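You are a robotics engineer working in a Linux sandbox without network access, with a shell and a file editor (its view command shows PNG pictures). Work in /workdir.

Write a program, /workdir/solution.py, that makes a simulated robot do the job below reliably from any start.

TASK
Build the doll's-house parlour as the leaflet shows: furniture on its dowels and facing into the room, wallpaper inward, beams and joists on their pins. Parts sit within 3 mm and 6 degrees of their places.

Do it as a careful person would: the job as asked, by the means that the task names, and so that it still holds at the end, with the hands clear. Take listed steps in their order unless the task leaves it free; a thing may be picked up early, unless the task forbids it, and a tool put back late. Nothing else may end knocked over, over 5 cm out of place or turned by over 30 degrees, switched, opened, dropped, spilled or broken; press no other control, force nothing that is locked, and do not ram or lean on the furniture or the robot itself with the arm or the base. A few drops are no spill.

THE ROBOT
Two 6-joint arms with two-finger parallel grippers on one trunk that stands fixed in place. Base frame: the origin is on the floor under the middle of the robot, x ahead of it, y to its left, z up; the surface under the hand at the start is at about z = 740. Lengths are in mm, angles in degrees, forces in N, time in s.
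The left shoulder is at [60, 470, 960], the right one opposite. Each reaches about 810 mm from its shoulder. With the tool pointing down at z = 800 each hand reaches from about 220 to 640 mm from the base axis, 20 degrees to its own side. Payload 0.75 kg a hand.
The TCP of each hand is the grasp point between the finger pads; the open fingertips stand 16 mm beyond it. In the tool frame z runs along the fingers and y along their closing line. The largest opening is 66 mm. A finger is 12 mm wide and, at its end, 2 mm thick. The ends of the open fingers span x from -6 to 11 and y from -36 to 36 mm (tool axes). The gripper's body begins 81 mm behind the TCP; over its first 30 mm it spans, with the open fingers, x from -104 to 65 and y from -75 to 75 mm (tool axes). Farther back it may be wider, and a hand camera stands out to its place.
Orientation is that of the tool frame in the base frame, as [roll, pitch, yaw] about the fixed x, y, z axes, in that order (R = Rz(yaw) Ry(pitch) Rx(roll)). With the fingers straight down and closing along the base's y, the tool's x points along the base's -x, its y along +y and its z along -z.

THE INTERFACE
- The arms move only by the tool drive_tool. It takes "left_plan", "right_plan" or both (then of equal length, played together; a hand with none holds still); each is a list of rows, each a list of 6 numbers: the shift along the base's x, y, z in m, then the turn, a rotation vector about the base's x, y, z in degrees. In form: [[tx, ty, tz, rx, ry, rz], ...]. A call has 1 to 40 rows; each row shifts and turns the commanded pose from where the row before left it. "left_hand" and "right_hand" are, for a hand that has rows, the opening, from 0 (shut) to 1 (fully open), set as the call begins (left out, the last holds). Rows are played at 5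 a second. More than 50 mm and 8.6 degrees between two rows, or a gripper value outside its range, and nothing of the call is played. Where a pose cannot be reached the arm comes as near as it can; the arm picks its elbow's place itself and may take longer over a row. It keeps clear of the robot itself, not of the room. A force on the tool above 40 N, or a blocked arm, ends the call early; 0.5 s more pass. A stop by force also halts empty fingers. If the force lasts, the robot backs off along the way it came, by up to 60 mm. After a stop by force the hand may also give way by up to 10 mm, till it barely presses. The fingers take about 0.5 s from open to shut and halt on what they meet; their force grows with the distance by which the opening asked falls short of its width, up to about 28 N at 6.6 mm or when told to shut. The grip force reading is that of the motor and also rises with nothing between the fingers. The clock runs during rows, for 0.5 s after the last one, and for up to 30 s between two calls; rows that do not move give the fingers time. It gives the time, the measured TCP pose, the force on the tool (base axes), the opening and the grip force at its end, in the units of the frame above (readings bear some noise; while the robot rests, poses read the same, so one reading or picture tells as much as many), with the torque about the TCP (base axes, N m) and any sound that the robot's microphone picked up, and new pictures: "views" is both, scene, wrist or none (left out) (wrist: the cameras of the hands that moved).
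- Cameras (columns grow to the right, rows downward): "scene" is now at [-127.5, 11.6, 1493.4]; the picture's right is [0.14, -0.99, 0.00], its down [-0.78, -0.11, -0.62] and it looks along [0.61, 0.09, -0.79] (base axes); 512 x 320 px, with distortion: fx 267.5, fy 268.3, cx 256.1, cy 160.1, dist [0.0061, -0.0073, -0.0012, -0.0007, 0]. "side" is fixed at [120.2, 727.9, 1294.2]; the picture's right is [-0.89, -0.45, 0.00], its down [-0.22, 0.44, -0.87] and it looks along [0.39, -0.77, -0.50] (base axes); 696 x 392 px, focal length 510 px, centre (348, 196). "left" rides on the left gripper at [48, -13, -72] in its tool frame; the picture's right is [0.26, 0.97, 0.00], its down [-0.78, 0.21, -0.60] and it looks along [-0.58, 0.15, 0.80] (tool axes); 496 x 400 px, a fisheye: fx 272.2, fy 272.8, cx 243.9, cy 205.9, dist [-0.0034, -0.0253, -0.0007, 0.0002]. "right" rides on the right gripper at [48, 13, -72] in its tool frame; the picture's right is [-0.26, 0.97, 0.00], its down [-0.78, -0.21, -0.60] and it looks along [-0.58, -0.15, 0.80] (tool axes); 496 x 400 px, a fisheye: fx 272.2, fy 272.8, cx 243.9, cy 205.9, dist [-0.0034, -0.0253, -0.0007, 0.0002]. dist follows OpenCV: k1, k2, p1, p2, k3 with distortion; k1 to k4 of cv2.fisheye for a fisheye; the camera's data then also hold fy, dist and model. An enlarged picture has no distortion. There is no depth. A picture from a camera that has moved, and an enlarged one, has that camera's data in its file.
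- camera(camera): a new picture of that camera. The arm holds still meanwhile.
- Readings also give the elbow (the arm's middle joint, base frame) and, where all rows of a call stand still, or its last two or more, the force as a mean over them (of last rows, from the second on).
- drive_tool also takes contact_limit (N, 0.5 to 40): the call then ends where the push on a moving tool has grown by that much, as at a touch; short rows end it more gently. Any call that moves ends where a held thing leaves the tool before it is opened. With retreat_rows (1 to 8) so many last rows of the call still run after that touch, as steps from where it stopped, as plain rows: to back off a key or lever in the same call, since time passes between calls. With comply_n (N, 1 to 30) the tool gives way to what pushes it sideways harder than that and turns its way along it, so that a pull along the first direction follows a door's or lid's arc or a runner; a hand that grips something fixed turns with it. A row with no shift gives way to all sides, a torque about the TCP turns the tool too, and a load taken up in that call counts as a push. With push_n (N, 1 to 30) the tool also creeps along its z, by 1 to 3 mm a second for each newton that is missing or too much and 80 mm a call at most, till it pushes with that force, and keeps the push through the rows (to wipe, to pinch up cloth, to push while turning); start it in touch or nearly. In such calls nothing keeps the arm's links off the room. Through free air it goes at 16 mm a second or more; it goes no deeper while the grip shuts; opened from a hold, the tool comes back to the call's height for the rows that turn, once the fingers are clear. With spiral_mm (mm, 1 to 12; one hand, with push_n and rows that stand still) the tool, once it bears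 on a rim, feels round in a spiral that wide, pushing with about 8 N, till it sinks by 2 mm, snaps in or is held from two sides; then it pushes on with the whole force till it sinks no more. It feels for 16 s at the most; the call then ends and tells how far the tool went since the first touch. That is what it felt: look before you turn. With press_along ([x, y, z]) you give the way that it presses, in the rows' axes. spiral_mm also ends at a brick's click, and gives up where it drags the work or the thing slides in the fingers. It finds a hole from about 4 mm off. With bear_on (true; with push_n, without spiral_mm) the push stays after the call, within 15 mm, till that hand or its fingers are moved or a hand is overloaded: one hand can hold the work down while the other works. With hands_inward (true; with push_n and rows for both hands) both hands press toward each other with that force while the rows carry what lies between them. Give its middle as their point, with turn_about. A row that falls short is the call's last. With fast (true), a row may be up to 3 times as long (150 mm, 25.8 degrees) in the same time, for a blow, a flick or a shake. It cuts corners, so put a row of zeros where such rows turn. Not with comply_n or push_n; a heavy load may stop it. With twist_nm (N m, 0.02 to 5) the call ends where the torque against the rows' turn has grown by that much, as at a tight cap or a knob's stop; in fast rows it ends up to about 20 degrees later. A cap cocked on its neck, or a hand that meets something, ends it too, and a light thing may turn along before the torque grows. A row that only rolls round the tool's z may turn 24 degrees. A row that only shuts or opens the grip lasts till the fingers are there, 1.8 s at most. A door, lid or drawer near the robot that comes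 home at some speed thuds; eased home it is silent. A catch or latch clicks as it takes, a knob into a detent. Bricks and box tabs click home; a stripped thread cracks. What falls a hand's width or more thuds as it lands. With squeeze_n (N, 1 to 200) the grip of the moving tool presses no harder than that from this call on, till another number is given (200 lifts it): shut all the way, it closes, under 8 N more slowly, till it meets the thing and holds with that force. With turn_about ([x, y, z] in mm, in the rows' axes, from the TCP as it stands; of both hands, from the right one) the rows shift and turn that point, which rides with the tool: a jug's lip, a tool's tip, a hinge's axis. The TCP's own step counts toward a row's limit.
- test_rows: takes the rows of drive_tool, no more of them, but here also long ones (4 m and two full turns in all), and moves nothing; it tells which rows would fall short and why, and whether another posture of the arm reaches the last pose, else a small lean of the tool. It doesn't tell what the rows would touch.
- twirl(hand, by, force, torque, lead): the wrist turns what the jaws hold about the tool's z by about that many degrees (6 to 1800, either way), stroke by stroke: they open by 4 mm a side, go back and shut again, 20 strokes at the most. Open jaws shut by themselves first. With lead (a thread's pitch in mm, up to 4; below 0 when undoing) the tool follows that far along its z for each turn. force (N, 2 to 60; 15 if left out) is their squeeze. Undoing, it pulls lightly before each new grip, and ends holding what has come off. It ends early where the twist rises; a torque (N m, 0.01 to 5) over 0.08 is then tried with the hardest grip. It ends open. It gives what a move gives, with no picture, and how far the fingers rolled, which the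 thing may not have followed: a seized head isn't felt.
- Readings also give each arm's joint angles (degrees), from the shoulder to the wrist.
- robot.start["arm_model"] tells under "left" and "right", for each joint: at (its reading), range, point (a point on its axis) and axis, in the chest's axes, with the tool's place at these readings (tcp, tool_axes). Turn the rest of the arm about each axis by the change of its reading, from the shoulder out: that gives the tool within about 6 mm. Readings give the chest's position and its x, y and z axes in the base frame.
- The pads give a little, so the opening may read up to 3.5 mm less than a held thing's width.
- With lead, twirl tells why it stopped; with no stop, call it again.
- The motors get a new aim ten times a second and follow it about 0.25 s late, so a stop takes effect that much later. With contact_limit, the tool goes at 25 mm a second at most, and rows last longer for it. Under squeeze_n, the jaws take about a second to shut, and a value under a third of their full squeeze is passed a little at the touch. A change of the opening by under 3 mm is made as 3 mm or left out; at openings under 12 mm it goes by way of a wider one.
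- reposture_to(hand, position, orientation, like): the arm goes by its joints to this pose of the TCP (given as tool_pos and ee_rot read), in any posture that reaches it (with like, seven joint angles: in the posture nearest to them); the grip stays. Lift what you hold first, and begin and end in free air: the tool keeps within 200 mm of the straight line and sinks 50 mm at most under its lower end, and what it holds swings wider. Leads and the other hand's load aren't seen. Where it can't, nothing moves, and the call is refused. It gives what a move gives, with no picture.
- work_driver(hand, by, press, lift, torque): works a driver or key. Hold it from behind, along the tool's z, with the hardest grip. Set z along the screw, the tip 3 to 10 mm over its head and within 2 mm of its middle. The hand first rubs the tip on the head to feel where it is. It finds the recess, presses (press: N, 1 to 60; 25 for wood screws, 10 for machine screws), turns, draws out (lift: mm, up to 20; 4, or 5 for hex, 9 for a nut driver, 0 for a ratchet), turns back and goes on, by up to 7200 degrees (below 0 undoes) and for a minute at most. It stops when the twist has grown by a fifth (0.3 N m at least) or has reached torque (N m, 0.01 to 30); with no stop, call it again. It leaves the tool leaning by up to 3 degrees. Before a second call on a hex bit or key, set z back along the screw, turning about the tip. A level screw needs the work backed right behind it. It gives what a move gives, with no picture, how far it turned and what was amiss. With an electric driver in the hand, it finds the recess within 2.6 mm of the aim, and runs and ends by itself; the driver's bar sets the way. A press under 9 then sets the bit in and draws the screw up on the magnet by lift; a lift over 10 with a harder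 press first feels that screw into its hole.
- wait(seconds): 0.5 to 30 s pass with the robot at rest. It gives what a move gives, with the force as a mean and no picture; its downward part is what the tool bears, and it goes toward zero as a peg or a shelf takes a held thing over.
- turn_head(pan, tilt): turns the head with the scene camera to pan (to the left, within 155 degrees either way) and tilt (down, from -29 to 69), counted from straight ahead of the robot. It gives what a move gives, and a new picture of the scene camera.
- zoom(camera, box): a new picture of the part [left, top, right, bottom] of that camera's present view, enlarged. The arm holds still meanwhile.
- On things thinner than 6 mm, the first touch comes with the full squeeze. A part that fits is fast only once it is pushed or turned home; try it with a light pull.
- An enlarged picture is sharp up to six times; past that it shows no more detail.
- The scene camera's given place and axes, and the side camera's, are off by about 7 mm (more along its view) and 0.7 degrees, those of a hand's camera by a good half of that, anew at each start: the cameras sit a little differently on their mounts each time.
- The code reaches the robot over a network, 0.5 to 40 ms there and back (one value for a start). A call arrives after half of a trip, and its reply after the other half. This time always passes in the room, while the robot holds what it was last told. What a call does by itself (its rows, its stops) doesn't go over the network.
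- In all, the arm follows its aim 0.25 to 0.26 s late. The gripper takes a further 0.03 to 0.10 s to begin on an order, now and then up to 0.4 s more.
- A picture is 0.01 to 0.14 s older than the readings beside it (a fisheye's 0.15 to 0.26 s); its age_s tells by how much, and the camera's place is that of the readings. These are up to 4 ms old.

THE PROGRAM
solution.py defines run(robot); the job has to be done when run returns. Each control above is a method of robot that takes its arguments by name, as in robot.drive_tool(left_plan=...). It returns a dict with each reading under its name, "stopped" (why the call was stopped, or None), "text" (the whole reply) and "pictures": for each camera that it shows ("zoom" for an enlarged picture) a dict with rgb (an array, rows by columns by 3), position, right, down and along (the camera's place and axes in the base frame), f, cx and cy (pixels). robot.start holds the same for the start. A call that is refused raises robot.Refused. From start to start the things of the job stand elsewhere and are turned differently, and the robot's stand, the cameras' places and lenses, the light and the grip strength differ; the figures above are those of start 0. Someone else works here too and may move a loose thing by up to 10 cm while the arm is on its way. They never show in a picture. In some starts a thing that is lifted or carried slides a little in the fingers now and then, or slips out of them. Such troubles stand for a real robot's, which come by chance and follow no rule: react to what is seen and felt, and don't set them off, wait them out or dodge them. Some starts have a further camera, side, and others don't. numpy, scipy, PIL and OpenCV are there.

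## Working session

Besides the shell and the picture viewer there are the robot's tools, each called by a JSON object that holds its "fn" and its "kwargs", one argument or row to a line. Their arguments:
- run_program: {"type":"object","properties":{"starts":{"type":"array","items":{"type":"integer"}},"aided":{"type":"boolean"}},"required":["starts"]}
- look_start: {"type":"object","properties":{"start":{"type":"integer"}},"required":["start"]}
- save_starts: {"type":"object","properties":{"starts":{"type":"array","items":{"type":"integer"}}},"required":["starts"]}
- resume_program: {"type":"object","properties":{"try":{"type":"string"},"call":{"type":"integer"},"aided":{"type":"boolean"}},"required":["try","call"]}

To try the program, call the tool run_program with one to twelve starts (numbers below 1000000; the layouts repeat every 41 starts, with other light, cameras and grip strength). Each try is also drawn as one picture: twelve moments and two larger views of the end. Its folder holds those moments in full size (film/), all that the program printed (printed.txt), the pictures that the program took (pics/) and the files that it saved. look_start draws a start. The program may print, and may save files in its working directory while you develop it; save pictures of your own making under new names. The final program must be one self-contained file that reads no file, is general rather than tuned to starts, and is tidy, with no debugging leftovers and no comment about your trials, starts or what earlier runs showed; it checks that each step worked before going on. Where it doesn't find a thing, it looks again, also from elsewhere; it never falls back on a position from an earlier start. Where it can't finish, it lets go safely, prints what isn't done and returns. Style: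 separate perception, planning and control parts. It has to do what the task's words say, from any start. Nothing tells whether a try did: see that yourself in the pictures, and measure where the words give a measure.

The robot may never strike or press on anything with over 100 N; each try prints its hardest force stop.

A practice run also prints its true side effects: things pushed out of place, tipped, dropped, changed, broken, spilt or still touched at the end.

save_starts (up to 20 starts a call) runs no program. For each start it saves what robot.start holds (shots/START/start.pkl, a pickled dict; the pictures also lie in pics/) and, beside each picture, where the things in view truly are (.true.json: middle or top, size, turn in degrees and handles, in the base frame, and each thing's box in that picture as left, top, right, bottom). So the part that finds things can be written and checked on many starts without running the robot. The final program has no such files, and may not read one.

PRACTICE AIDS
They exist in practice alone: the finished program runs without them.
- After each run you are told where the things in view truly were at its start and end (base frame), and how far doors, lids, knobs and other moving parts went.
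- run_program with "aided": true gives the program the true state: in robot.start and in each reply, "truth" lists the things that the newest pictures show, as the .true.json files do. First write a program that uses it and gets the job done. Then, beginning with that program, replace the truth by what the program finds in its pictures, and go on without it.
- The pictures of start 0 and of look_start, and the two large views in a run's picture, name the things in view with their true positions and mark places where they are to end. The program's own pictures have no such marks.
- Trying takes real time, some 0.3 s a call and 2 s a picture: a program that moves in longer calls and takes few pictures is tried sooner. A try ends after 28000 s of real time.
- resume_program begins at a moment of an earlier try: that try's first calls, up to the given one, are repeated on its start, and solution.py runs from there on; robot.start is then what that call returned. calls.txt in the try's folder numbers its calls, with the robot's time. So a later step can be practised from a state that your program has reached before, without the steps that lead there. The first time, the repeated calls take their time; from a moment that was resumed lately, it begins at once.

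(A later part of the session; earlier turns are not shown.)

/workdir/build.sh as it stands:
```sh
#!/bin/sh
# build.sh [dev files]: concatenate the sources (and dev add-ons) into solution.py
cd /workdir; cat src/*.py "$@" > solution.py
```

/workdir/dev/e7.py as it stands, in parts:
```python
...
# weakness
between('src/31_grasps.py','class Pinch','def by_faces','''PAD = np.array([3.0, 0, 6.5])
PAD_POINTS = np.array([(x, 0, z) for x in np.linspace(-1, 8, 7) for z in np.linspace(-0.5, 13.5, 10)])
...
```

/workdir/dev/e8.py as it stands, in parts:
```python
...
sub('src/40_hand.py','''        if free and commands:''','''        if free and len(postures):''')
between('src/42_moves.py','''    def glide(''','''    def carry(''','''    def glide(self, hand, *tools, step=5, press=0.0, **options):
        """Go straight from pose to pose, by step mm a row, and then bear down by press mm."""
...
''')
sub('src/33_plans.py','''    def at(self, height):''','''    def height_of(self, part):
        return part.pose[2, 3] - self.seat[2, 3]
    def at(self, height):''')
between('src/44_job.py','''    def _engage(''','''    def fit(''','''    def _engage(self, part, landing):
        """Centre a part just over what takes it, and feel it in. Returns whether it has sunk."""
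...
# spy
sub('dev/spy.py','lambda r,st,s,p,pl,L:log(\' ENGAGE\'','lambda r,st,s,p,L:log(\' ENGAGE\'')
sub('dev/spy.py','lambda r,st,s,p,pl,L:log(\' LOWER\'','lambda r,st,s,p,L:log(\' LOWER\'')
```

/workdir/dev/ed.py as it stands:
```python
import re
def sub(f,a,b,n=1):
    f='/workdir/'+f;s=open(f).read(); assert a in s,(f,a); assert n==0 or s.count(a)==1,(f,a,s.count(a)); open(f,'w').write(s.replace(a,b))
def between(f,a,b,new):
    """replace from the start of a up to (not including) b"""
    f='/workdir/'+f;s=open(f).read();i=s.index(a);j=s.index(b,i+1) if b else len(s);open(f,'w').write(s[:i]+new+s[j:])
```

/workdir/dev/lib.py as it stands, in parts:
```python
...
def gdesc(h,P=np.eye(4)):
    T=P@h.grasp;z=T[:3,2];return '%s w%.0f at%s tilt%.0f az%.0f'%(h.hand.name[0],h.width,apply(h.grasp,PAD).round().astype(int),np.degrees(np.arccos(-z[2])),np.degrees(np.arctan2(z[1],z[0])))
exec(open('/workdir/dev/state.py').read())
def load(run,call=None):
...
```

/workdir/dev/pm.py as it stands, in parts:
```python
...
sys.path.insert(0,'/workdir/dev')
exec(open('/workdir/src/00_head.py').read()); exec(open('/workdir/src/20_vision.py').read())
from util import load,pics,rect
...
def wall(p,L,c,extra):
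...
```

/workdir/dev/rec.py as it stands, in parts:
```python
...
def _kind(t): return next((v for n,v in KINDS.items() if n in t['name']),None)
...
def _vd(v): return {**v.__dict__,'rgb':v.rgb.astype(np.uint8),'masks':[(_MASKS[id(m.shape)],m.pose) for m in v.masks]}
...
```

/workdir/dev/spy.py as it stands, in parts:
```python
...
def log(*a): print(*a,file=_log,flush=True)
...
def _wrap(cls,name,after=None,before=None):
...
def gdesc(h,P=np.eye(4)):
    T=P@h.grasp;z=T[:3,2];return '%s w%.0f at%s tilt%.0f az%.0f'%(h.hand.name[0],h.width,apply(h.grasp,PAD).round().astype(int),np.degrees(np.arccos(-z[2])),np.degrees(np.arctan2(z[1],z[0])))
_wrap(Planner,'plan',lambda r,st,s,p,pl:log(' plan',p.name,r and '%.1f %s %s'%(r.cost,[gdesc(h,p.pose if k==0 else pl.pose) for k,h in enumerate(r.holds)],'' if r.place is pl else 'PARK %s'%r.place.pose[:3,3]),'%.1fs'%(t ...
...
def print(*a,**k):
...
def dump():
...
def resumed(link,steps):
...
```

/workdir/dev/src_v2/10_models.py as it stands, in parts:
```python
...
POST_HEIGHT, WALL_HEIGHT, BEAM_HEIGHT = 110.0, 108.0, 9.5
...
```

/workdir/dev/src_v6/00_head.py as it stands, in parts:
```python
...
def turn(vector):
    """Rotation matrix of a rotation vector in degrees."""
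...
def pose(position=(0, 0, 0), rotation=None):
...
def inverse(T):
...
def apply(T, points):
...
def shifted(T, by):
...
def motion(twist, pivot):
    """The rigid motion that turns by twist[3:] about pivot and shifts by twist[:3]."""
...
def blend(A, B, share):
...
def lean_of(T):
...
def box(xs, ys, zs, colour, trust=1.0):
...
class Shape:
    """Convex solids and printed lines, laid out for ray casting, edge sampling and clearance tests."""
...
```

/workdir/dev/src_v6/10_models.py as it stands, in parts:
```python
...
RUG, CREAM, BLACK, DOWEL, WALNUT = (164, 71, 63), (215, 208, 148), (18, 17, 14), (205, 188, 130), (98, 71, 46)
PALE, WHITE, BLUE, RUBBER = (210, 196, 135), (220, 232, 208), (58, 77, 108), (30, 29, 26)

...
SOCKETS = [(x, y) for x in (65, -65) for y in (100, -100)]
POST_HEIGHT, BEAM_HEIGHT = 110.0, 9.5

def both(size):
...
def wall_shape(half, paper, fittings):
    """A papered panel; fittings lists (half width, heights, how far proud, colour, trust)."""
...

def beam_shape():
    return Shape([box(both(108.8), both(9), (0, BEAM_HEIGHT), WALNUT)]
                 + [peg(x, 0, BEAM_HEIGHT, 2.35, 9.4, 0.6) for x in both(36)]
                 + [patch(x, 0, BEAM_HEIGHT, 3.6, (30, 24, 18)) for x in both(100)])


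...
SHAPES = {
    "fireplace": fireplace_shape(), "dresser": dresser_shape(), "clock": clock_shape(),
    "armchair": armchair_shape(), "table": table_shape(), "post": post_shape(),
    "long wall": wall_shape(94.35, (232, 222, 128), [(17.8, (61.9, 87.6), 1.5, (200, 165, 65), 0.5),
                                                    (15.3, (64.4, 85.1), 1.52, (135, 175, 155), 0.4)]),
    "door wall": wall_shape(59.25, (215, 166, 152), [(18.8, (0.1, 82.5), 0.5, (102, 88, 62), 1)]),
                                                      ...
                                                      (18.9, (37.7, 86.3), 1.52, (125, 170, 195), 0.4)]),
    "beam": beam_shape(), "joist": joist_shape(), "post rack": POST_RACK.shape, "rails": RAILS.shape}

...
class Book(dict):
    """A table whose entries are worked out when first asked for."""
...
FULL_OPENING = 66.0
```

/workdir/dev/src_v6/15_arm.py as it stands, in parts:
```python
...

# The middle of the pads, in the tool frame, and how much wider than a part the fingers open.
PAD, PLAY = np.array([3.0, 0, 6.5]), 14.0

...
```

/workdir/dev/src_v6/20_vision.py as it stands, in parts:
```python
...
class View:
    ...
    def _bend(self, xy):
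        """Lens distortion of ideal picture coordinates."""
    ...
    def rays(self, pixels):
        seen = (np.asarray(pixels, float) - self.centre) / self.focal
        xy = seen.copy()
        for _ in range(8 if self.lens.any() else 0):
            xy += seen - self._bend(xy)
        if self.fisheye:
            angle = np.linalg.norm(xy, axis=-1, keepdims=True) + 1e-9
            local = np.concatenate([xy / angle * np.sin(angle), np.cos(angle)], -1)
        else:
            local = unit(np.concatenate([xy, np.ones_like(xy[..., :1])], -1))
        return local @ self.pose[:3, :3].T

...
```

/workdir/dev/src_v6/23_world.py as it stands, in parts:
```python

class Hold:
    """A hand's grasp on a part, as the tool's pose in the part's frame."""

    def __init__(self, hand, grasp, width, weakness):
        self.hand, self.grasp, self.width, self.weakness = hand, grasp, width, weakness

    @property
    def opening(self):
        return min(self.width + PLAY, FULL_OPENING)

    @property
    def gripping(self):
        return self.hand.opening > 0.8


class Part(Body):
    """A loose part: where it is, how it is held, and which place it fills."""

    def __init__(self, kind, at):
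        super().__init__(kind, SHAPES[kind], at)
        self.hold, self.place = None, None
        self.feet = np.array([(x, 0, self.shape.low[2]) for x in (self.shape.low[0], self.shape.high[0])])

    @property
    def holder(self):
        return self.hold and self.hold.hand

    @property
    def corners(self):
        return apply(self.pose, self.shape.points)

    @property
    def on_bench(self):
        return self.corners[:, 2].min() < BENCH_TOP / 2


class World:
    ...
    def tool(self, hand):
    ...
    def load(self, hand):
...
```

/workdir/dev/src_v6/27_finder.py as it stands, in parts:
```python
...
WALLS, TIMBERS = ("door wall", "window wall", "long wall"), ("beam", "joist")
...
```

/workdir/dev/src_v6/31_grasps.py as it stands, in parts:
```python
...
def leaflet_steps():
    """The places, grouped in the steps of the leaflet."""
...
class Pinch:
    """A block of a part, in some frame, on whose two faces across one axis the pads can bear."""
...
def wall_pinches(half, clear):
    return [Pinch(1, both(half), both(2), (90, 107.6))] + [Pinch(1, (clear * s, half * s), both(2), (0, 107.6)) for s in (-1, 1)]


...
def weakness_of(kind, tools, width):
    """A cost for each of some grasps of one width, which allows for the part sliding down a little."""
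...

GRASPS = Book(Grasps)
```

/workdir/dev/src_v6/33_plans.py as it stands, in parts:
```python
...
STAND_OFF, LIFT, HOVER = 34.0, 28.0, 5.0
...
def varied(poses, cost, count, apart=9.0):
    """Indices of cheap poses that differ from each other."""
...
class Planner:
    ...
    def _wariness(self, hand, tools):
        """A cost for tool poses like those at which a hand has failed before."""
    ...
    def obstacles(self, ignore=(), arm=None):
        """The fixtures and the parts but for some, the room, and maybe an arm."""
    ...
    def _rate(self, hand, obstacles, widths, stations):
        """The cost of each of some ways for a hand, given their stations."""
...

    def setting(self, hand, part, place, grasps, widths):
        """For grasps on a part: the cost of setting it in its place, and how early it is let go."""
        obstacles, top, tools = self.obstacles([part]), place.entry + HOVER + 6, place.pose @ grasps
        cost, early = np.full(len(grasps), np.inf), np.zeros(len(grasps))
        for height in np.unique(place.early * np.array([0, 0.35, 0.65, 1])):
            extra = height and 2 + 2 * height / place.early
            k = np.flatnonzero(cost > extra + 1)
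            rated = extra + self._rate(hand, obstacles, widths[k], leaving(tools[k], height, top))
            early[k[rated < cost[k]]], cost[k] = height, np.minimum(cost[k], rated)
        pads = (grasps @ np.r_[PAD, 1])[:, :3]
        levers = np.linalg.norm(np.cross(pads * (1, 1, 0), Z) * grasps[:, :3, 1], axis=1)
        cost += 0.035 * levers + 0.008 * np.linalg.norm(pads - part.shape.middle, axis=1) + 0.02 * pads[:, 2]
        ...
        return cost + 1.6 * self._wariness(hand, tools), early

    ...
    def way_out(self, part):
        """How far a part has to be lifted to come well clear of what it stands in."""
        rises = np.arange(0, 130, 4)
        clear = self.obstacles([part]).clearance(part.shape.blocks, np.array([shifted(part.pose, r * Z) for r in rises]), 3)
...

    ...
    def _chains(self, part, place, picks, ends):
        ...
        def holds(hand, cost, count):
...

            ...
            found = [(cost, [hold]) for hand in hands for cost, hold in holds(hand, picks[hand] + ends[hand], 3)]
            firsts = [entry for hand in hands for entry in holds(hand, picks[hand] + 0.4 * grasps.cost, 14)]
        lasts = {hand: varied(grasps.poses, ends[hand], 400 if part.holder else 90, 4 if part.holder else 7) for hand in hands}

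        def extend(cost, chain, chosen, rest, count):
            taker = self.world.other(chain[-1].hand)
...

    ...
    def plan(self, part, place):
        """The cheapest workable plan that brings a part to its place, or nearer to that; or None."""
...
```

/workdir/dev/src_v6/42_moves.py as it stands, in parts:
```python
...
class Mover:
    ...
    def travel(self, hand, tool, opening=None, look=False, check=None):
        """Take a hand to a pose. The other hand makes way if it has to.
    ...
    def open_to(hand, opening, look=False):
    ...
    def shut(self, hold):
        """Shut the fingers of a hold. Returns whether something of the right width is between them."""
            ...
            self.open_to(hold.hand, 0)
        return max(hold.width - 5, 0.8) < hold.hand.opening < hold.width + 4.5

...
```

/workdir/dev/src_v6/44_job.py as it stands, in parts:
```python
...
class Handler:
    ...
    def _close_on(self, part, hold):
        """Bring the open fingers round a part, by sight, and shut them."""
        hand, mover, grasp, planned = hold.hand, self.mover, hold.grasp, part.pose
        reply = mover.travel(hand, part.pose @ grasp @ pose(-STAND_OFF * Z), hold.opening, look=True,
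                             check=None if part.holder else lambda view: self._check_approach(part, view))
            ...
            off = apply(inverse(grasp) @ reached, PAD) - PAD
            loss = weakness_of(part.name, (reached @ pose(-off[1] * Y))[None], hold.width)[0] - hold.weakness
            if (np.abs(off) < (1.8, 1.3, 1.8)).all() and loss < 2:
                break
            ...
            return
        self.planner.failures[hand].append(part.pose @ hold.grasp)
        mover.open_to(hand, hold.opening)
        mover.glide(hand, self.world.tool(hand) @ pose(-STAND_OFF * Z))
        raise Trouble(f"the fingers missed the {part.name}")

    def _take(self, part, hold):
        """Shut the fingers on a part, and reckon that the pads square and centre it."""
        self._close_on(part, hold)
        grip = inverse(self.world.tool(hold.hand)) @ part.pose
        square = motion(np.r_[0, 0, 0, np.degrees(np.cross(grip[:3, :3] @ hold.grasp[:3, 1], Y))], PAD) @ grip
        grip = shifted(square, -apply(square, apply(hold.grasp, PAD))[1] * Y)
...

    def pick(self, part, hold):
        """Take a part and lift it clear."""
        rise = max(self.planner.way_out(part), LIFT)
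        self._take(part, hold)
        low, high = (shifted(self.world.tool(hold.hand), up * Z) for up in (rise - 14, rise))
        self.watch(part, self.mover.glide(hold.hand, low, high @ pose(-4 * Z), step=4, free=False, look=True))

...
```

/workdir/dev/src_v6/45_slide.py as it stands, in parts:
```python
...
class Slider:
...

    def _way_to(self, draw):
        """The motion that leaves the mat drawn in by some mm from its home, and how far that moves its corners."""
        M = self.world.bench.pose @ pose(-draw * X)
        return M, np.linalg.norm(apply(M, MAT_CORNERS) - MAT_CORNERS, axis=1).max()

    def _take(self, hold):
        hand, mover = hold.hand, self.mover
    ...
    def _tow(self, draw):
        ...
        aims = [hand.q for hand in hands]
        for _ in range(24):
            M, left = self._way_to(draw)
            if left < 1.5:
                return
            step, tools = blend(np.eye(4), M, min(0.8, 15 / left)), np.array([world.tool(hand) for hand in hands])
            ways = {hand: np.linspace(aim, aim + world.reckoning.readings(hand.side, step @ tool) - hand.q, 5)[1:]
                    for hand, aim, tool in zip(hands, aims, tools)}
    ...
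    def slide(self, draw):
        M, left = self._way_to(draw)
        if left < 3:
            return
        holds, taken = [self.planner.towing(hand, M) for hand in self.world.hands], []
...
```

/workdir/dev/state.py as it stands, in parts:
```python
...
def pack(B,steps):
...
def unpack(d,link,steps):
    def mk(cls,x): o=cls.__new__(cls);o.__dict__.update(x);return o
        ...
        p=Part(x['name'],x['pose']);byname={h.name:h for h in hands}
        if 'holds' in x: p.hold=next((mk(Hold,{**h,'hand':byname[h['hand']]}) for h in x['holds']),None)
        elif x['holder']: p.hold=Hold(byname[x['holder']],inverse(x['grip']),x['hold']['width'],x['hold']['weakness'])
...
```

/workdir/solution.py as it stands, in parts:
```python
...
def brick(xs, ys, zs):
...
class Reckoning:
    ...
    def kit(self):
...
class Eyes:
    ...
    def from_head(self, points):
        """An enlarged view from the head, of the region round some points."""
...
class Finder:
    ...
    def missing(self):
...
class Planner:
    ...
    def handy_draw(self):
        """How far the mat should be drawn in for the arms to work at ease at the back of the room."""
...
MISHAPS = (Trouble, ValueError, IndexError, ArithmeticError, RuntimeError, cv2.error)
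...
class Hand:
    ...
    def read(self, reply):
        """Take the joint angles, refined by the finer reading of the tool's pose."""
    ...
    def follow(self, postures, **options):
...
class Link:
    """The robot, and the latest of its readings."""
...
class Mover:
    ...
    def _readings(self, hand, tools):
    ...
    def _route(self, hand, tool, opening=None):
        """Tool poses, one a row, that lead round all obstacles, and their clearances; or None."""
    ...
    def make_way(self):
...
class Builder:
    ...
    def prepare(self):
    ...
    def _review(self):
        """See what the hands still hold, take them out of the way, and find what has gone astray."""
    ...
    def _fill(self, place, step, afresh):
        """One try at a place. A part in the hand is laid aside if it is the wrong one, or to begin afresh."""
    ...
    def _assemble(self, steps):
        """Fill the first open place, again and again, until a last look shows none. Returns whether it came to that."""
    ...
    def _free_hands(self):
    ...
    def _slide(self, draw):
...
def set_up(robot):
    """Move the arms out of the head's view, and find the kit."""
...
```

View /tmp/m.png

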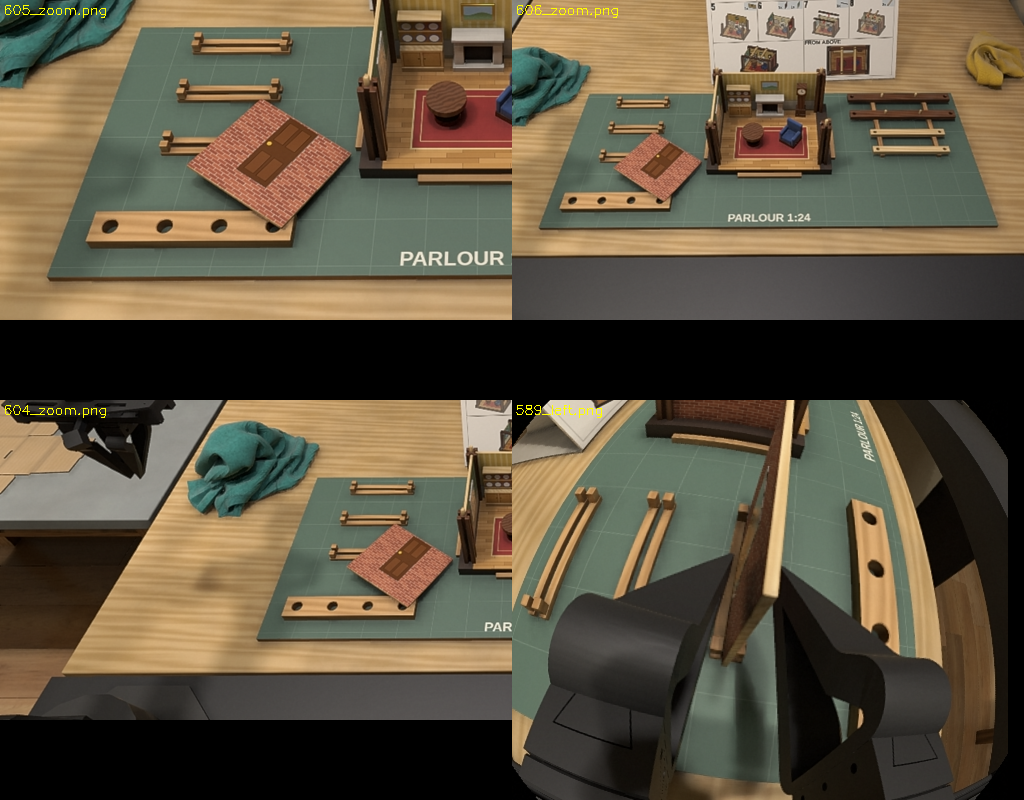

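```bash
cd /workdir; python3 - <<'E'
import cv2,numpy as np
im=cv2.imread('runs/043_start131/pics/605_zoom.png')[...,::-1].astype(float)
print('mat',im[200:240,330:400].mean((0,1)),'brick',im[160:175,205:230].mean((0,1)),im[185:205,265:290].mean((0,1)),'door',im[158:168,258:268].mean((0,1)), im[135:145,285:295].mean((0,1)))
E
ls runs/043_start131/pics | grep png | sed -n '380,440p' | tr '\n' ' '; grep -n "PART.*wall" runs/043_start1*/log.txt | cut -c1-60 | head -20; cat dev/truth.py | head -20
```

```text
mat [102.135      117.89321429 103.15785714] brick [178.40533333 112.18933333  88.36533333] [174.604 110.406  87.324] door [113.17  66.6   37.31] [109.02  63.3   33.4 ]
588_left.png 589_left.png 592_left.png 593_zoom.png 595_zoom.png 598_zoom.png 599_zoom.png 600_zoom.png 601_zoom.png 602_zoom.png 603_zoom.png 604_zoom.png 605_zoom.png 606_zoom.png 607_zoom.png 608_zoom.png 609_zoom.png 610_zoom.png 611_zoom.png 612_zoom.png 613_zoom.png 614_zoom.png 615_zoom.png 616_zoom.png 617_zoom.png 618_zoom.png 619_zoom.png 620_zoom.png 621_zoom.png 622_zoom.png 623_zoom.png 625_zoom.png 626_zoom.png 627_zoom.png 628_zoom.png 629_zoom.png 630_zoom.png 631_zoom.png 632_zoom.png 633_zoom.png 634_zoom.png 635_zoom.png 636_zoom.png 637_zoom.png 638_zoom.png 639_zoom.png 640_zoom.png 641_zoom.png 642_zoom.png runs/043_start125/log.txt:43:PART fireplace c28 cpu 42 wall 
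runs/043_start125/log.txt:96:PART dresser c69 cpu 50 wall 30
runs/043_start125/log.txt:165:PART clock c124 cpu 67 wall 44
runs/043_start125/log.txt:211:PART clock c168 cpu 83 wall 52
runs/043_start125/log.txt:294:PART table c233 cpu 97 wall 66
runs/043_start125/log.txt:306:PART table c248 cpu 101 wall 6
runs/043_start125/log.txt:353:PART armchair c287 cpu 110 wal
runs/043_start125/log.txt:399:PART post c327 cpu 116 wall 81
runs/043_start125/log.txt:456:PART post c375 cpu 131 wall 93
runs/043_start125/log.txt:502:PART post c414 cpu 143 wall 10
runs/043_start125/log.txt:540:PART post c440 cpu 153 wall 10
runs/043_start125/log.txt:585:PART post c479 cpu 167 wall 11
runs/043_start125/log.txt:641:PART long wall c527 cpu 182 wa
runs/043_start125/log.txt:700:PART window wall c570 cpu 200 
runs/043_start125/log.txt:775:PART door wall c629 cpu 214 wa
runs/043_start125/log.txt:870:PART beam c693 cpu 232 wall 18
runs/043_start125/log.txt:916:PART beam c727 cpu 250 wall 19
runs/043_start125/log.txt:966:PART joist c766 cpu 261 wall 2
runs/043_start125/log.txt:1013:PART joist c800 cpu 282 wall 
runs/043_start130/log.txt:43:PART fireplace c28 cpu 40 wall 
import json,glob,pickle,sys
def things(s):
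    out={}
    for f in glob.glob(f'/workdir/shots/{s}/pics/*.true.json'):
        for t in json.load(open(f))['things']:
            out[(t['name'],tuple(t['centre']))]=t
    return sorted(out.values(),key=lambda t:(t['name'],t['centre']))
if __name__=='__main__':
    for s in range(int(sys.argv[1]),int(sys.argv[2])):
        d=pickle.load(open(f'/workdir/shots/{s}/start.pkl','rb'))
        print('==',s,list(d['pictures']),d['left_tool_pos'],d['right_tool_pos'],d['head pan, tilt'],d['pictures']['scene']['position'],d['chest position'])
        for t in things(s):
            print('   ',t['name'],t['centre'],t['size'],t['yaw'],t['tilt'],t['foot_top_z'],{k:v for k,v in t.items() if k not in('name','centre','size','yaw','tilt','foot_top_z','box')} or '')
```

```bash
cd /workdir; f=""; for s in 125 136 143; do d=runs/043_start$s/pics; n=$(ls $d | grep "png" | grep -v zoom | tail -44 | awk 'NR%11==1'); for x in $n; do f="$f $d/$x"; done; done; python3 dev/mont.py /tmp/m.png 4 0.75 $f; grep -n "def wall_shape" -A6 src/10_models.py | head -3
```

```text
119:def wall_shape(half, paper, fittings):
120-    """A papered panel; fittings lists (half width, heights, how far proud, colour, trust)."""
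121-    return Shape([box(both(half), both(2), (0, 107.6), PALE),
```

View /tmp/m.png

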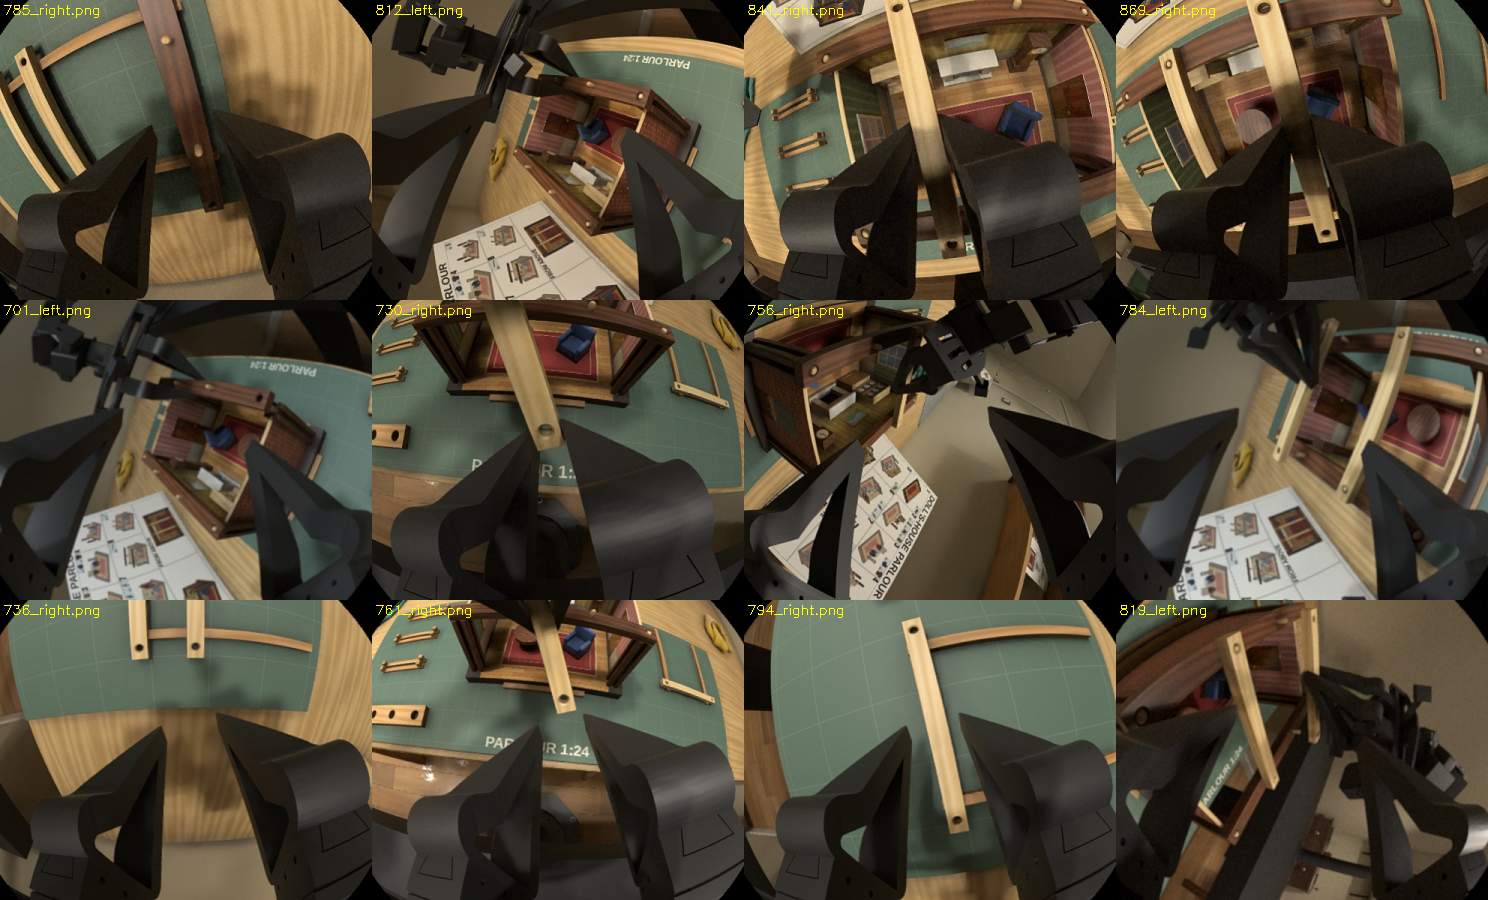

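```bash
cd /workdir; grep -h -B3 "left the tool" runs/0[234]*/log.txt | grep -v "^PRINT" | grep "route\|left the tool\|plan \|closed" | cut -c1-110 | grep -B1 "left the tool" | grep -v "^--" | paste - - | sed 's/rows clear.*TEXT//; s/the held.*//' | head -60; grep -h "^PRINT" runs/0[34]*/log.txt | grep -i "wall" | sed 's/[0-9]\+//g' | sort | uniq -c | sort -rn | head -20
```

```text
 closed right 18.0 16.9 c601	   TEXT ['stopped in row 6 (right hand): 
 plan door wall 4.2 ['l w4 at[-40   0  53] tilt70 az-89', 'r w4 at[ 0  0 99] tilt30 az-0']  1.3s	   TEXT ['stopped in row 11 (left hand): 
   TEXT ['stopped in row 5 (left hand): 
 plan table 2.7 ['l w42 at[ 0 -1 25] tilt30 az-91']  1.4s	   TEXT ['stopped in row 13 (left hand): 
  route r 12  ['stopped in row 4 (right hand): 
 closed right 18.0 16.8 c631	   TEXT ['stopped in row 10 (right hand): 
  route r 21  ['heard: thud', 'stopped in row 6 (right hand): 
 closed right 18.0 17.1 c739	   TEXT ['stopped in row 9 (right hand): 
  route l 12  ['heard: thud', 'stopped in row 9 (left hand): 
  route l 26  ['stopped in row 10 (left hand): 
     46 PRINT [] c cpu  wall 
      9 PRINT At the door wall: no way to bring a door wall to its place
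      8 PRINT At the long wall: the long wall has shifted in the fingers
      8 PRINT At the long wall: no way to bring a long wall to its place
      7 PRINT At the long wall: the long wall has been moved
      2 PRINT At the window wall: the window wall has shifted in the fingers
      2 PRINT At the long wall: the long wall lies otherwise than was thought
      2 PRINT At the door wall: the door wall lies otherwise than was thought
      2 PRINT At the door wall: the door wall has shifted in the fingers
      1 PRINT ['post', 'beam', 'joist', 'joist'] c cpu  wall 
      1 PRINT ['long wall', 'window wall', 'door wall', 'beam', 'beam', 'joist', 'joist'] c cpu  wall 
      1 PRINT ['fireplace', 'dresser', 'clock', 'table', 'armchair', 'post', 'post', 'post', 'long wall', 'window wall', 'door wall', 'beam', 'beam', 'joist', 'joist'] c cpu  wall 
      1 PRINT ['fireplace', 'dresser', 'clock', 'table', 'armchair', 'post', 'long wall', 'door wall', 'beam', 'beam', 'joist', 'joist'] c cpu  wall 
      1 PRINT ['fireplace', 'clock', 'post', 'long wall', 'window wall', 'door wall', 'beam', 'beam', 'joist', 'joist'] c cpu  wall 
      1 PRINT ['dresser', 'table', 'armchair', 'post', 'post', 'post', 'long wall', 'window wall', 'door wall', 'beam', 'beam', 'joist', 'joist'] c cpu  wall 
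      1 PRINT ['dresser', 'table', 'armchair', 'beam', 'beam', 'joist', 'joist'] c cpu  wall 
      1 PRINT ['dresser', 'clock', 'table', 'armchair', 'post', 'post', 'post', 'post', 'long wall', 'window wall', 'door wall', 'beam', 'beam', 'joist', 'joist'] c cpu  wall 
      1 PRINT ['door wall', 'beam', 'beam', 'joist', 'joist'] c cpu  wall 
      1 PRINT At the window wall: the window wall does not show in the left hand
      1 PRINT At the long wall: the long wall does not show in the right hand
```

```bash
cd /workdir/dev; python3 truth.py 0 1 | grep -i "wall"; cat bench.py | head -60; python3 - <<'E'
import glob
print(len(glob.glob('/workdir/runs/04[13]*/rec/*.pkl')))
E
```

```text
    door wall panel [513.0, 292.0, 804.0] [119.0, 5.0, 108.0] -90.0 2 [750.0, 858.0] 
    long wall panel [656.0, 292.0, 804.0] [189.0, 6.0, 108.0] -90.0 2 [750.0, 858.0] 
    window wall panel [587.0, 292.0, 804.0] [119.0, 7.0, 108.0] -90.0 2 [750.0, 858.0] 
# bench.py TAG [kinds...] : perturb the true poses and run locate
from gt import *
from multiprocessing import Pool
if os.path.exists('/workdir/dev/patch.py') and not os.environ.get('NOPATCH'): exec(open('/workdir/dev/patch.py').read())
I=index();G=pickle.load(open(GT,'rb'))
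def setup(f,mode):
    e=I[f];d,B,p,views=rec(e['run'],e['start'],e['n']);true=G[f]['pose'];rng=np.random.default_rng(e['n']*7+e['start']+mode)
    if p.holder:
        tool=B.world.tool(p.holder);pad=apply(tool,PAD);A=tool[:3,:3]
        tw=np.r_[A@(rng.normal(size=3)*(0.8,0.4,0.8)),A@(rng.normal(size=3)*(0.7,1.2,0.7))]
        if mode==1:
            dn=-Z+A[:,1]*A[2,1];k=rng.integers(3)
            tw+=-np.r_[dn*rng.uniform(3,9)*(k!=1),A[:,1]*rng.uniform(5,18)*rng.choice([-1,1])*(k!=0)]
        p.pose=motion(tw,pad)@true;B.world.attach(p,p.holder)
    else:
        p.pose=motion(rng.normal(size=6)*(1.3,1.3,0.4,0.5,0.5,2)*(1+mode*0.7),apply(true,p.shape.middle))@true
    return d,B,p,views,true
def run_one(d,B,p,views):
    if 'bench_locate' in globals(): return bench_locate(d,B,p,views)
    if p.holder:
        tool=B.world.tool(p.holder);slide=2
        rivals=[motion(np.r_[back*tool[:3,2]-drop*Z,angle*tool[:3,1]],apply(tool,PAD))@p.pose for angle in (0,-8,8,-17,17,-28,28) for back,drop in ((0,0),(6,0),(0,5),(0,10))][1:]
        return B.finder.locate(p,views,B.handler._in_fingers(p.holder,slide,p.middle),rivals)
    return B.finder.locate(p,views,STANDING,flips=True)
def one(a):
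    f,mode=a;d,B,p,views,true=setup(f,mode);e0=difference(p.name,p.pose,true);t=time.time();s=run_one(d,B,p,views)
    return dict(f=f,mode=mode,kind=p.name,held=bool(p.holder),nv=len(views),e0=e0,err=difference(p.name,p.pose,true),score=s,pose=p.pose,t=time.time()-t)
def report(R):
    def line(x):
        e=np.array([r['err'] for r in x]);return 'n%3d med %.1f p75 %.1f p90 %.1f >3:%2d >6:%2d'%(len(x),*np.percentile(e,[50,75,90]),(e>3).sum(),(e>6).sum()) if len(x) else ''
    for kind in SHAPES:
        x=[r for r in R if r['kind']==kind]
        if x: print('%-11s'%kind,' | '.join(line([r for r in x if r['mode']==m]) for m in (0,1)))
    for name,sel in (('free',lambda r:not r['held']),('held2',lambda r:r['held'] and r['nv']<3),('held3',lambda r:r['held'] and r['nv']>2)):
        print('%-11s'%name,' | '.join(line([r for r in R if sel(r) and r['mode']==m]) for m in (0,1)))
    print('time',np.mean([r['t'] for r in R]))
if __name__=='__main__':
    kinds=sys.argv[2:];fs=[f for f,e in I.items() if G.get(f) and G[f]['share'] and (not kinds or any(k in e['kind'] for k in kinds))]
    fs=fs[::int(os.environ.get('STEP',2))]
    with Pool(2) as P: R=P.map(one,[(f,m) for f in fs for m in (0,1)],4)
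    pickle.dump(R,open('/workdir/dev/bench_%s.pkl'%sys.argv[1],'wb'));report(R)
273
```

```bash
cd /workdir/dev; python3 - <<'E'
from ed import *
sub('src/10_models.py','PALE, WHITE, BLUE, RUBBER = (210, 196, 135), (220, 232, 208), (58, 77, 108), (30, 29, 26)',
 'PALE, WHITE, BLUE, RUBBER, BRICK = (210, 196, 135), (220, 232, 208), (58, 77, 108), (30, 29, 26), (165, 120, 90)')
between('src/10_models.py','def wall_shape','def beam_shape','''def wall_shape(half, paper, *fittings):
    """A panel with paper and a dado on its front, and brickwork on its back."""
    xs = both(half + 0.01)
    return Shape([box(both(half), both(2), (0, WALL_HEIGHT), PALE), box(xs, (2, 2.02), (-0.01, WALL_HEIGHT + 0.01), BRICK),
                  box(xs, (-2.02, -2), (32.9, WALL_HEIGHT + 0.01), paper), box(xs, (-2.02, -2), (-0.01, 32.9), (205, 215, 190)),
                  *fittings])


''')
between('src/10_models.py','    "long wall": wall_shape','    "beam": beam_shape()','''    "long wall": wall_shape(94.35, (232, 222, 128), box(both(17.8), (-3.5, -2), (61.9, 87.6), (200, 165, 65), 0.5),
                            box(both(15.3), (-3.52, -2), (64.4, 85.1), (135, 175, 155), 0.4)),
    "door wall": wall_shape(59.25, (215, 166, 152), box(both(18.8), (-2.5, -2), (0.1, 82.5), (102, 88, 62)),
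                            box(both(18.8), (2, 2.5), (0.1, 82.5), (104, 78, 48))),
    "window wall": wall_shape(59.25, (134, 177, 135), box(both(21.9), both(3.5), (34.2, 89.8), WHITE),
                              box(both(18.9), both(3.52), (37.7, 86.3), (125, 170, 195), 0.4)),
''')
sub('src/10_models.py','POST_HEIGHT, BEAM_HEIGHT = 110.0, 9.5','POST_HEIGHT, WALL_HEIGHT, BEAM_HEIGHT = 110.0, 107.6, 9.5')
sub('src/31_grasps.py','''    return [Pinch(1, both(half), both(2), (90, 107.6))] + [Pinch(1, (clear * s, half * s), both(2), (0, 107.6)) for s in (-1, 1)]''',
'''    sides = [Pinch(1, (clear * s, half * s), both(2), (0, WALL_HEIGHT)) for s in (-1, 1)]
    return [Pinch(1, both(half), both(2), (90, WALL_HEIGHT))] + sides''')
sub('src/20_vision.py','            xy += seen - self._bend(xy)\n','            xy = np.clip(xy + seen - self._bend(xy), -2, 2)\n')
# mat
between('src/45_slide.py','    def _way_to','    def _take','''    def _way_to(self, draw):
        """The motion that leaves the mat drawn in by some mm from its home, and how far that moves the posts."""
        M, posts = self.world.bench.pose @ pose(-draw * X), np.c_[SOCKETS, np.zeros(4)]
        return M, np.linalg.norm(apply(M, posts) - posts, axis=1).max()

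''')
sub('src/45_slide.py','''        for _ in range(24):
            M, left = self._way_to(draw)
            if left < 1.5:
                return
            step, tools = blend(np.eye(4), M, min(0.8, 15 / left)), np.array([world.tool(hand) for hand in hands])
''','''        for tolerance in np.linspace(0.5, 1.8, 24) + 4 * (draw > 0):
            M, left = self._way_to(draw)
            if left < tolerance:
                return
            step, tools = blend(np.eye(4), M, min(0.8, 15 / left)), np.array([world.tool(hand) for hand in hands])
''')
sub('src/45_slide.py','        if left < 3:\n','        if left < 2.2 + 6 * (draw > 0):\n')
# scoops
between('src/23_world.py','class Hold:','class Part','''class Hold:
    """A hand's grasp on a part, as the tool's pose in the part's frame.

    Approach and gape are the tool's pose and its opening just before the fingers shut.
    """

    def __init__(self, hand, grasp, width, weakness, scoop=None):
        self.hand, self.grasp, self.width, self.weakness = hand, grasp, width, weakness
        self.approach, self.gape = (grasp, self.opening) if scoop is None else (scoop, SCOOP_GAPE)

    @property
    def opening(self):
        return min(self.width + PLAY, FULL_OPENING)

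    @property
    def gripping(self):
        return self.hand.opening > 0.8


''')
sub('src/15_arm.py','''# The middle of the pads, in the tool frame, and how much wider than a part the fingers open.
PAD, PLAY = np.array([3.0, 0, 6.5]), 14.0''','''# The middle of the pads, in the tool frame; how much wider than a part the fingers open, and how wide to scoop one up.
PAD, PLAY, SCOOP_GAPE = np.array([3.0, 0, 6.5]), 14.0, 58.0''')
sub('src/31_grasps.py','GRASPS = Book(Grasps)\n','''class Scoops:
    """The ways to take a wall that lies flat: one finger slants in under a free edge, and the wall tips up as the
    fingers shut. Approaches are the tool's poses in the wall's frame before that, and poses those after it.
    """

    def __init__(self, kind):
        half, found = SHAPES[kind].high[0], []
        edges = [(WALL_HEIGHT / 2 * (Z + way * Z), -way * Z, half) for way in (-1, 1)]
        edges += [(WALL_HEIGHT / 2 * Z + way * half * X, -way * X, WALL_HEIGHT / 2) for way in (-1, 1)]
        for (middle, inward, reach), up in itertools.product(edges, (Y, -Y)):
            edge = np.cross(up, inward)
            for along, skew, flip, depth in itertools.product(np.linspace(9 - reach, reach - 9, int(reach / 6)),
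                                                              range(-40, 41, 20), (-1, 1), (8, 12)):
                spot, z = middle + along * edge, turn(skew * up) @ inward
                R = np.c_[np.cross(flip * up, z), flip * up, z]
                grasp = pose(spot - R @ (PAD[0], 0, 16 - depth), R)
                found += [(grasp, motion(np.r_[0, 0, 0, slant * edge], spot - 2 * up) @ shifted(grasp, (SCOOP_GAPE / 2 - 5) * up),
                           slant / 12 + abs(skew) / 30 + abs(along) / reach) for slant in (22, 29, 36, 43)]
        poses, approaches, cost = map(np.array, zip(*found))
        weakness = weakness_of(kind, poses, 4)
        self.poses, self.approaches, self.weakness, self.cost = (
            values[weakness < 6] for values in (poses, approaches, weakness, cost + weakness))


GRASPS, SCOOPS = Book(Grasps), Book(Scoops)
''')
sub('src/33_plans.py','''    def setting(self, hand''','''    def scooping(self, hand, part):
        """The few cheapest (cost, hold) by which a hand can scoop up a wall. The lower finger may graze the ground."""
        scoops = SCOOPS[part.name]
        tools = part.pose @ scoops.approaches
        stations = [(tools @ pose(-back * Z), 0) for back in (4, 14, STAND_OFF)] + [(pose(up * Z) @ tools, 0) for up in (30, 90)]
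        cost = self._rate(hand, self.obstacles([part]), np.full(len(tools), SCOOP_GAPE), stations)
        cost += scoops.cost + self._wariness(hand, tools)
        return [(cost[k], Hold(hand, scoops.poses[k], 4, scoops.weakness[k], scoops.approaches[k])) for k in varied(tools, cost, 6, 20)]

    def setting(self, hand''')
sub('src/33_plans.py','''            firsts = [entry for hand in hands for entry in holds(hand, picks[hand] + 0.4 * grasps.cost, 14)]
''','''            firsts = [entry for hand in hands for entry in holds(hand, picks[hand] + 0.4 * grasps.cost, 14)]
            if part.name in WALLS and lean_of(part.pose) > 40:
                firsts += [entry for hand in hands for entry in self.scooping(hand, part)]
''')
sub('src/33_plans.py','rises = np.arange(0, 130, 4)','rises = np.arange(0, 150, 4)')
sub('src/44_job.py','''hand, mover, grasp, planned = hold.hand, self.mover, hold.grasp, part.pose
        reply = mover.travel(hand, part.pose @ grasp @ pose(-STAND_OFF * Z), hold.opening, look=True,''','''hand, mover, grasp, planned = hold.hand, self.mover, hold.approach, part.pose
        reply = mover.travel(hand, part.pose @ grasp @ pose(-STAND_OFF * Z), hold.gape, look=True,''')
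sub('src/44_job.py','''            loss = weakness_of(part.name, (reached @ pose(-off[1] * Y))[None], hold.width)[0] - hold.weakness
''','''            gripped = reached @ pose(-off[1] * Y) @ inverse(grasp) @ hold.grasp
            loss = weakness_of(part.name, gripped[None], hold.width)[0] - hold.weakness
''')
sub('src/44_job.py','''        self.planner.failures[hand].append(part.pose @ hold.grasp)
        mover.open_to(hand, hold.opening)
''','''        self.planner.failures[hand].append(part.pose @ grasp)
        mover.open_to(hand, hold.gape)
''')
sub('src/44_job.py','''        grip = inverse(self.world.tool(hold.hand)) @ part.pose
''','''        grip = inverse(self.world.tool(hold.hand)) @ part.pose @ hold.approach @ inverse(hold.grasp)
''')
sub('src/44_job.py','''        rise = max(self.planner.way_out(part), LIFT)
        self._take(part, hold)
''','''        self._take(part, hold)
        rise = max(self.planner.way_out(part), LIFT)
''')
sub('src/42_moves.py','''        return max(hold.width - 5, 0.8) < hold.hand.opening < hold.width + 4.5''','''        return max(hold.width - 5, 0.8) < hold.hand.opening < hold.width + (4.5 if hold.approach is hold.grasp else 12)''')
E
cat > w1.py <<'E'
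from lib import *
import pickle
steps=leaflet_steps();B=unpack(pickle.load(open('/workdir/runs/043_start131/st/556.pkl','rb')),None,steps)
p=B.world.parts[-1];place=steps[4][1]
t=time.time();s=SCOOPS[p.name];print(len(s.poses),time.time()-t)
for h in B.world.hands:
    for c,hold in B.planner.scooping(h,p):
        T=p.pose@hold.approach
        print(h.name,'%.1f'%c,'w%.1f'%hold.weakness,gdesc(hold,p.pose),'tip',apply(T,[(3,29,16),(3,-29,16)]).round(1).tolist(),'z',T[:3,2])
t=time.time();pl=B.planner.plan(p,place);print(time.time()-t,pl.cost,[gdesc(h,p.pose if k==0 else place.pose) for k,h in enumerate(pl.holds)])
E
OMP_NUM_THREADS=1 python3 w1.py
```

```text
4688 0.39092350006103516
left 3.8 w1.2 l w4 at[57  0 47] tilt83 az-122 tip [[-41.9, 248.7, 14.4], [-55.8, 217.2, 61.1]] z [-0.46 -0.66 -0.59]
left 3.8 w1.2 l w4 at[57  0 60] tilt83 az-122 tip [[-66.7, 223.7, 62.3], [-52.9, 255.3, 15.6]] z [-0.46 -0.66 -0.59]
left 4.0 w1.2 l w4 at[57  0 73] tilt83 az-122 tip [[-63.8, 261.8, 16.8], [-77.6, 230.3, 63.5]] z [-0.46 -0.66 -0.59]
left 4.0 w1.2 l w4 at[57  0 35] tilt83 az-122 tip [[-44.9, 210.6, 59.9], [-31.0, 242.1, 13.2]] z [-0.46 -0.66 -0.59]
left 4.2 w1.2 l w4 at[57  0 22] tilt83 az-122 tip [[-20.1, 235.6, 12.0], [-33.9, 204.1, 58.7]] z [-0.46 -0.66 -0.59]
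left 4.3 w1.2 l w4 at[57  0 86] tilt83 az-122 tip [[-88.6, 236.9, 64.7], [-74.7, 268.4, 18.0]] z [-0.46 -0.66 -0.59]
right 16.2 w2.2 r w4 at[-61   0  48] tilt95 az38 tip [[-73.5, 184.5, 49.0], [-94.8, 157.5, 2.3]] z [ 0.64  0.5  -0.58]
2.7772810459136963 10.345411847944456 ['l w4 at[57  0 47] tilt83 az-122', 'r w4 at[ 0  0 99] tilt20 az-0']
```

```bash
cd /workdir; cat > dev/x9.py <<'E'

# ---------------- drop test: posts and walls only, walls let go in travel ----------------
os.makedirs('fall',exist_ok=True);_D={'left':{},'n':0,'rng':None,'armed':False}
class Dropped(Trouble): pass
_tv=Mover.travel
def _travel(s,hand,tool,*a,**k):
    p=s.world.load(hand);rng=_D['rng']
    if p and _D['left'].get(p.name,0)>0 and (_D['left'][p.name]==NDROP or rng.random()<0.6):
        route=s._route(hand,tool)
        if route:
            way=route[0];n=int(rng.integers(2,max(len(way)-2,3)));_D['left'][p.name]-=1
            hand.follow(s._readings(hand,way[:n]));log('DROP',p.name,'row',n,'of',len(way),'from',p.middle.round(),'lean %.0f'%lean_of(p.pose))
            hand.follow(s._readings(hand,way[n:n+3]),opening=16);s.open_to(hand,16);s.open_to(hand,0)
            raise Dropped('dropped')
    return _tv(s,hand,tool,*a,**k)
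Mover.travel=_travel
def _truewall(kind):
    bp=_S['B'].world.bench.pose
    for c in range(_S['calls'],_S['calls']-5,-1):
        for t in _S['truth'].get(c,[]):
            if _kind(t)==kind: return dict(centre=apply(bp,t['centre']-_S['O']),yaw=t['yaw'],tilt=t['tilt'])
def _fm(s,views):
    miss=[k for k in s.missing() if k in WALLS]
    if not miss or 'B' not in _S or _D['rng'] is None: return
    t=_truewall(miss[0]);d=pack(_S['B'],_S['steps']);_D['n']+=1
    close=_vd(s.eyes.from_head(t['centre']+np.array(brick(*[both(SHAPES[miss[0]].radius)]*3)))) if t and not views[0].fisheye else None
    pickle.dump(dict(state=d,views=[_vd(v) for v in views],close=close,kind=miss[0],truth=t,call=_S['calls']),open('fall/%02d.pkl'%_D['n'],'wb'))
    log('FALL#%d'%_D['n'],miss,t,'fisheye' if views[0].fisheye else '')
_wrap(Finder,'find_missing',None,_fm)
NDROP=2
def run(robot):
    steps=_S['steps']=leaflet_steps();B=None;out=[]
    try:
        B=_S['B']=resumed(Link(robot),steps)
        if B is None: B=_S['B']=set_up(robot);B.prepare();B._slide(B.planner.handy_draw());_D['left']=dict.fromkeys(WALLS,NDROP)
        B._assemble(steps[2:3])
        _D['rng']=np.random.default_rng(int(abs(B.world.reckoning.kit[:3,3].sum())*1000))
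        for step in steps[3:5]:
            for place in step:
                fails=drops=0
                while fails<3:
                    try: B._review()
                    except MISHAPS as m: print('review',m)
                    if place.part: break
                    try: B._fill(place,step,False)
                    except Dropped: drops+=1
                    except MISHAPS as m: fails+=1;print(place.kind[:4],str(m)[:50])
                out.append('%s d%d %s'%(place.kind[:4],drops,'ok' if place.part else 'FAIL'))
                B._free_hands()
    except Trouble as t: print('Stopped:',t)
    except Exception: log(traceback.format_exc());print('CRASH',traceback.format_exc()[-150:])
    if B: dump();B.mover.make_way()
    print(out,'c%d cpu %.0f wall %.0f'%(_S['calls'],time.process_time(),time.time()-_T0))
E
python3 - <<'E'
import sys; sys.path.insert(0,'dev')
from ed import *
sub('dev/spy.py',"'%s w%.0f at%s tilt%.0f az%.0f'%(h.hand.name[0],h.width,","'%s%s w%.0f at%s tilt%.0f az%.0f'%('SCOOP '*(h.gape!=h.opening),h.hand.name[0],h.width,")
sub('dev/state.py',"p.hold=next((mk(Hold,{**h,'hand':byname[h['hand']]}) for h in x['holds']),None)","p.hold=next((Hold(byname[h['hand']],h['grasp'],h['width'],h['weakness']) for h in x['holds']),None)")
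E
ls dev/origin.txt; ./build.sh dev/spy.py dev/state.py dev/rec.py dev/x9.py; python3 -c "import ast;ast.parse(open('solution.py').read())"
```

```text
ls: cannot access 'dev/origin.txt': No such file or directory
```

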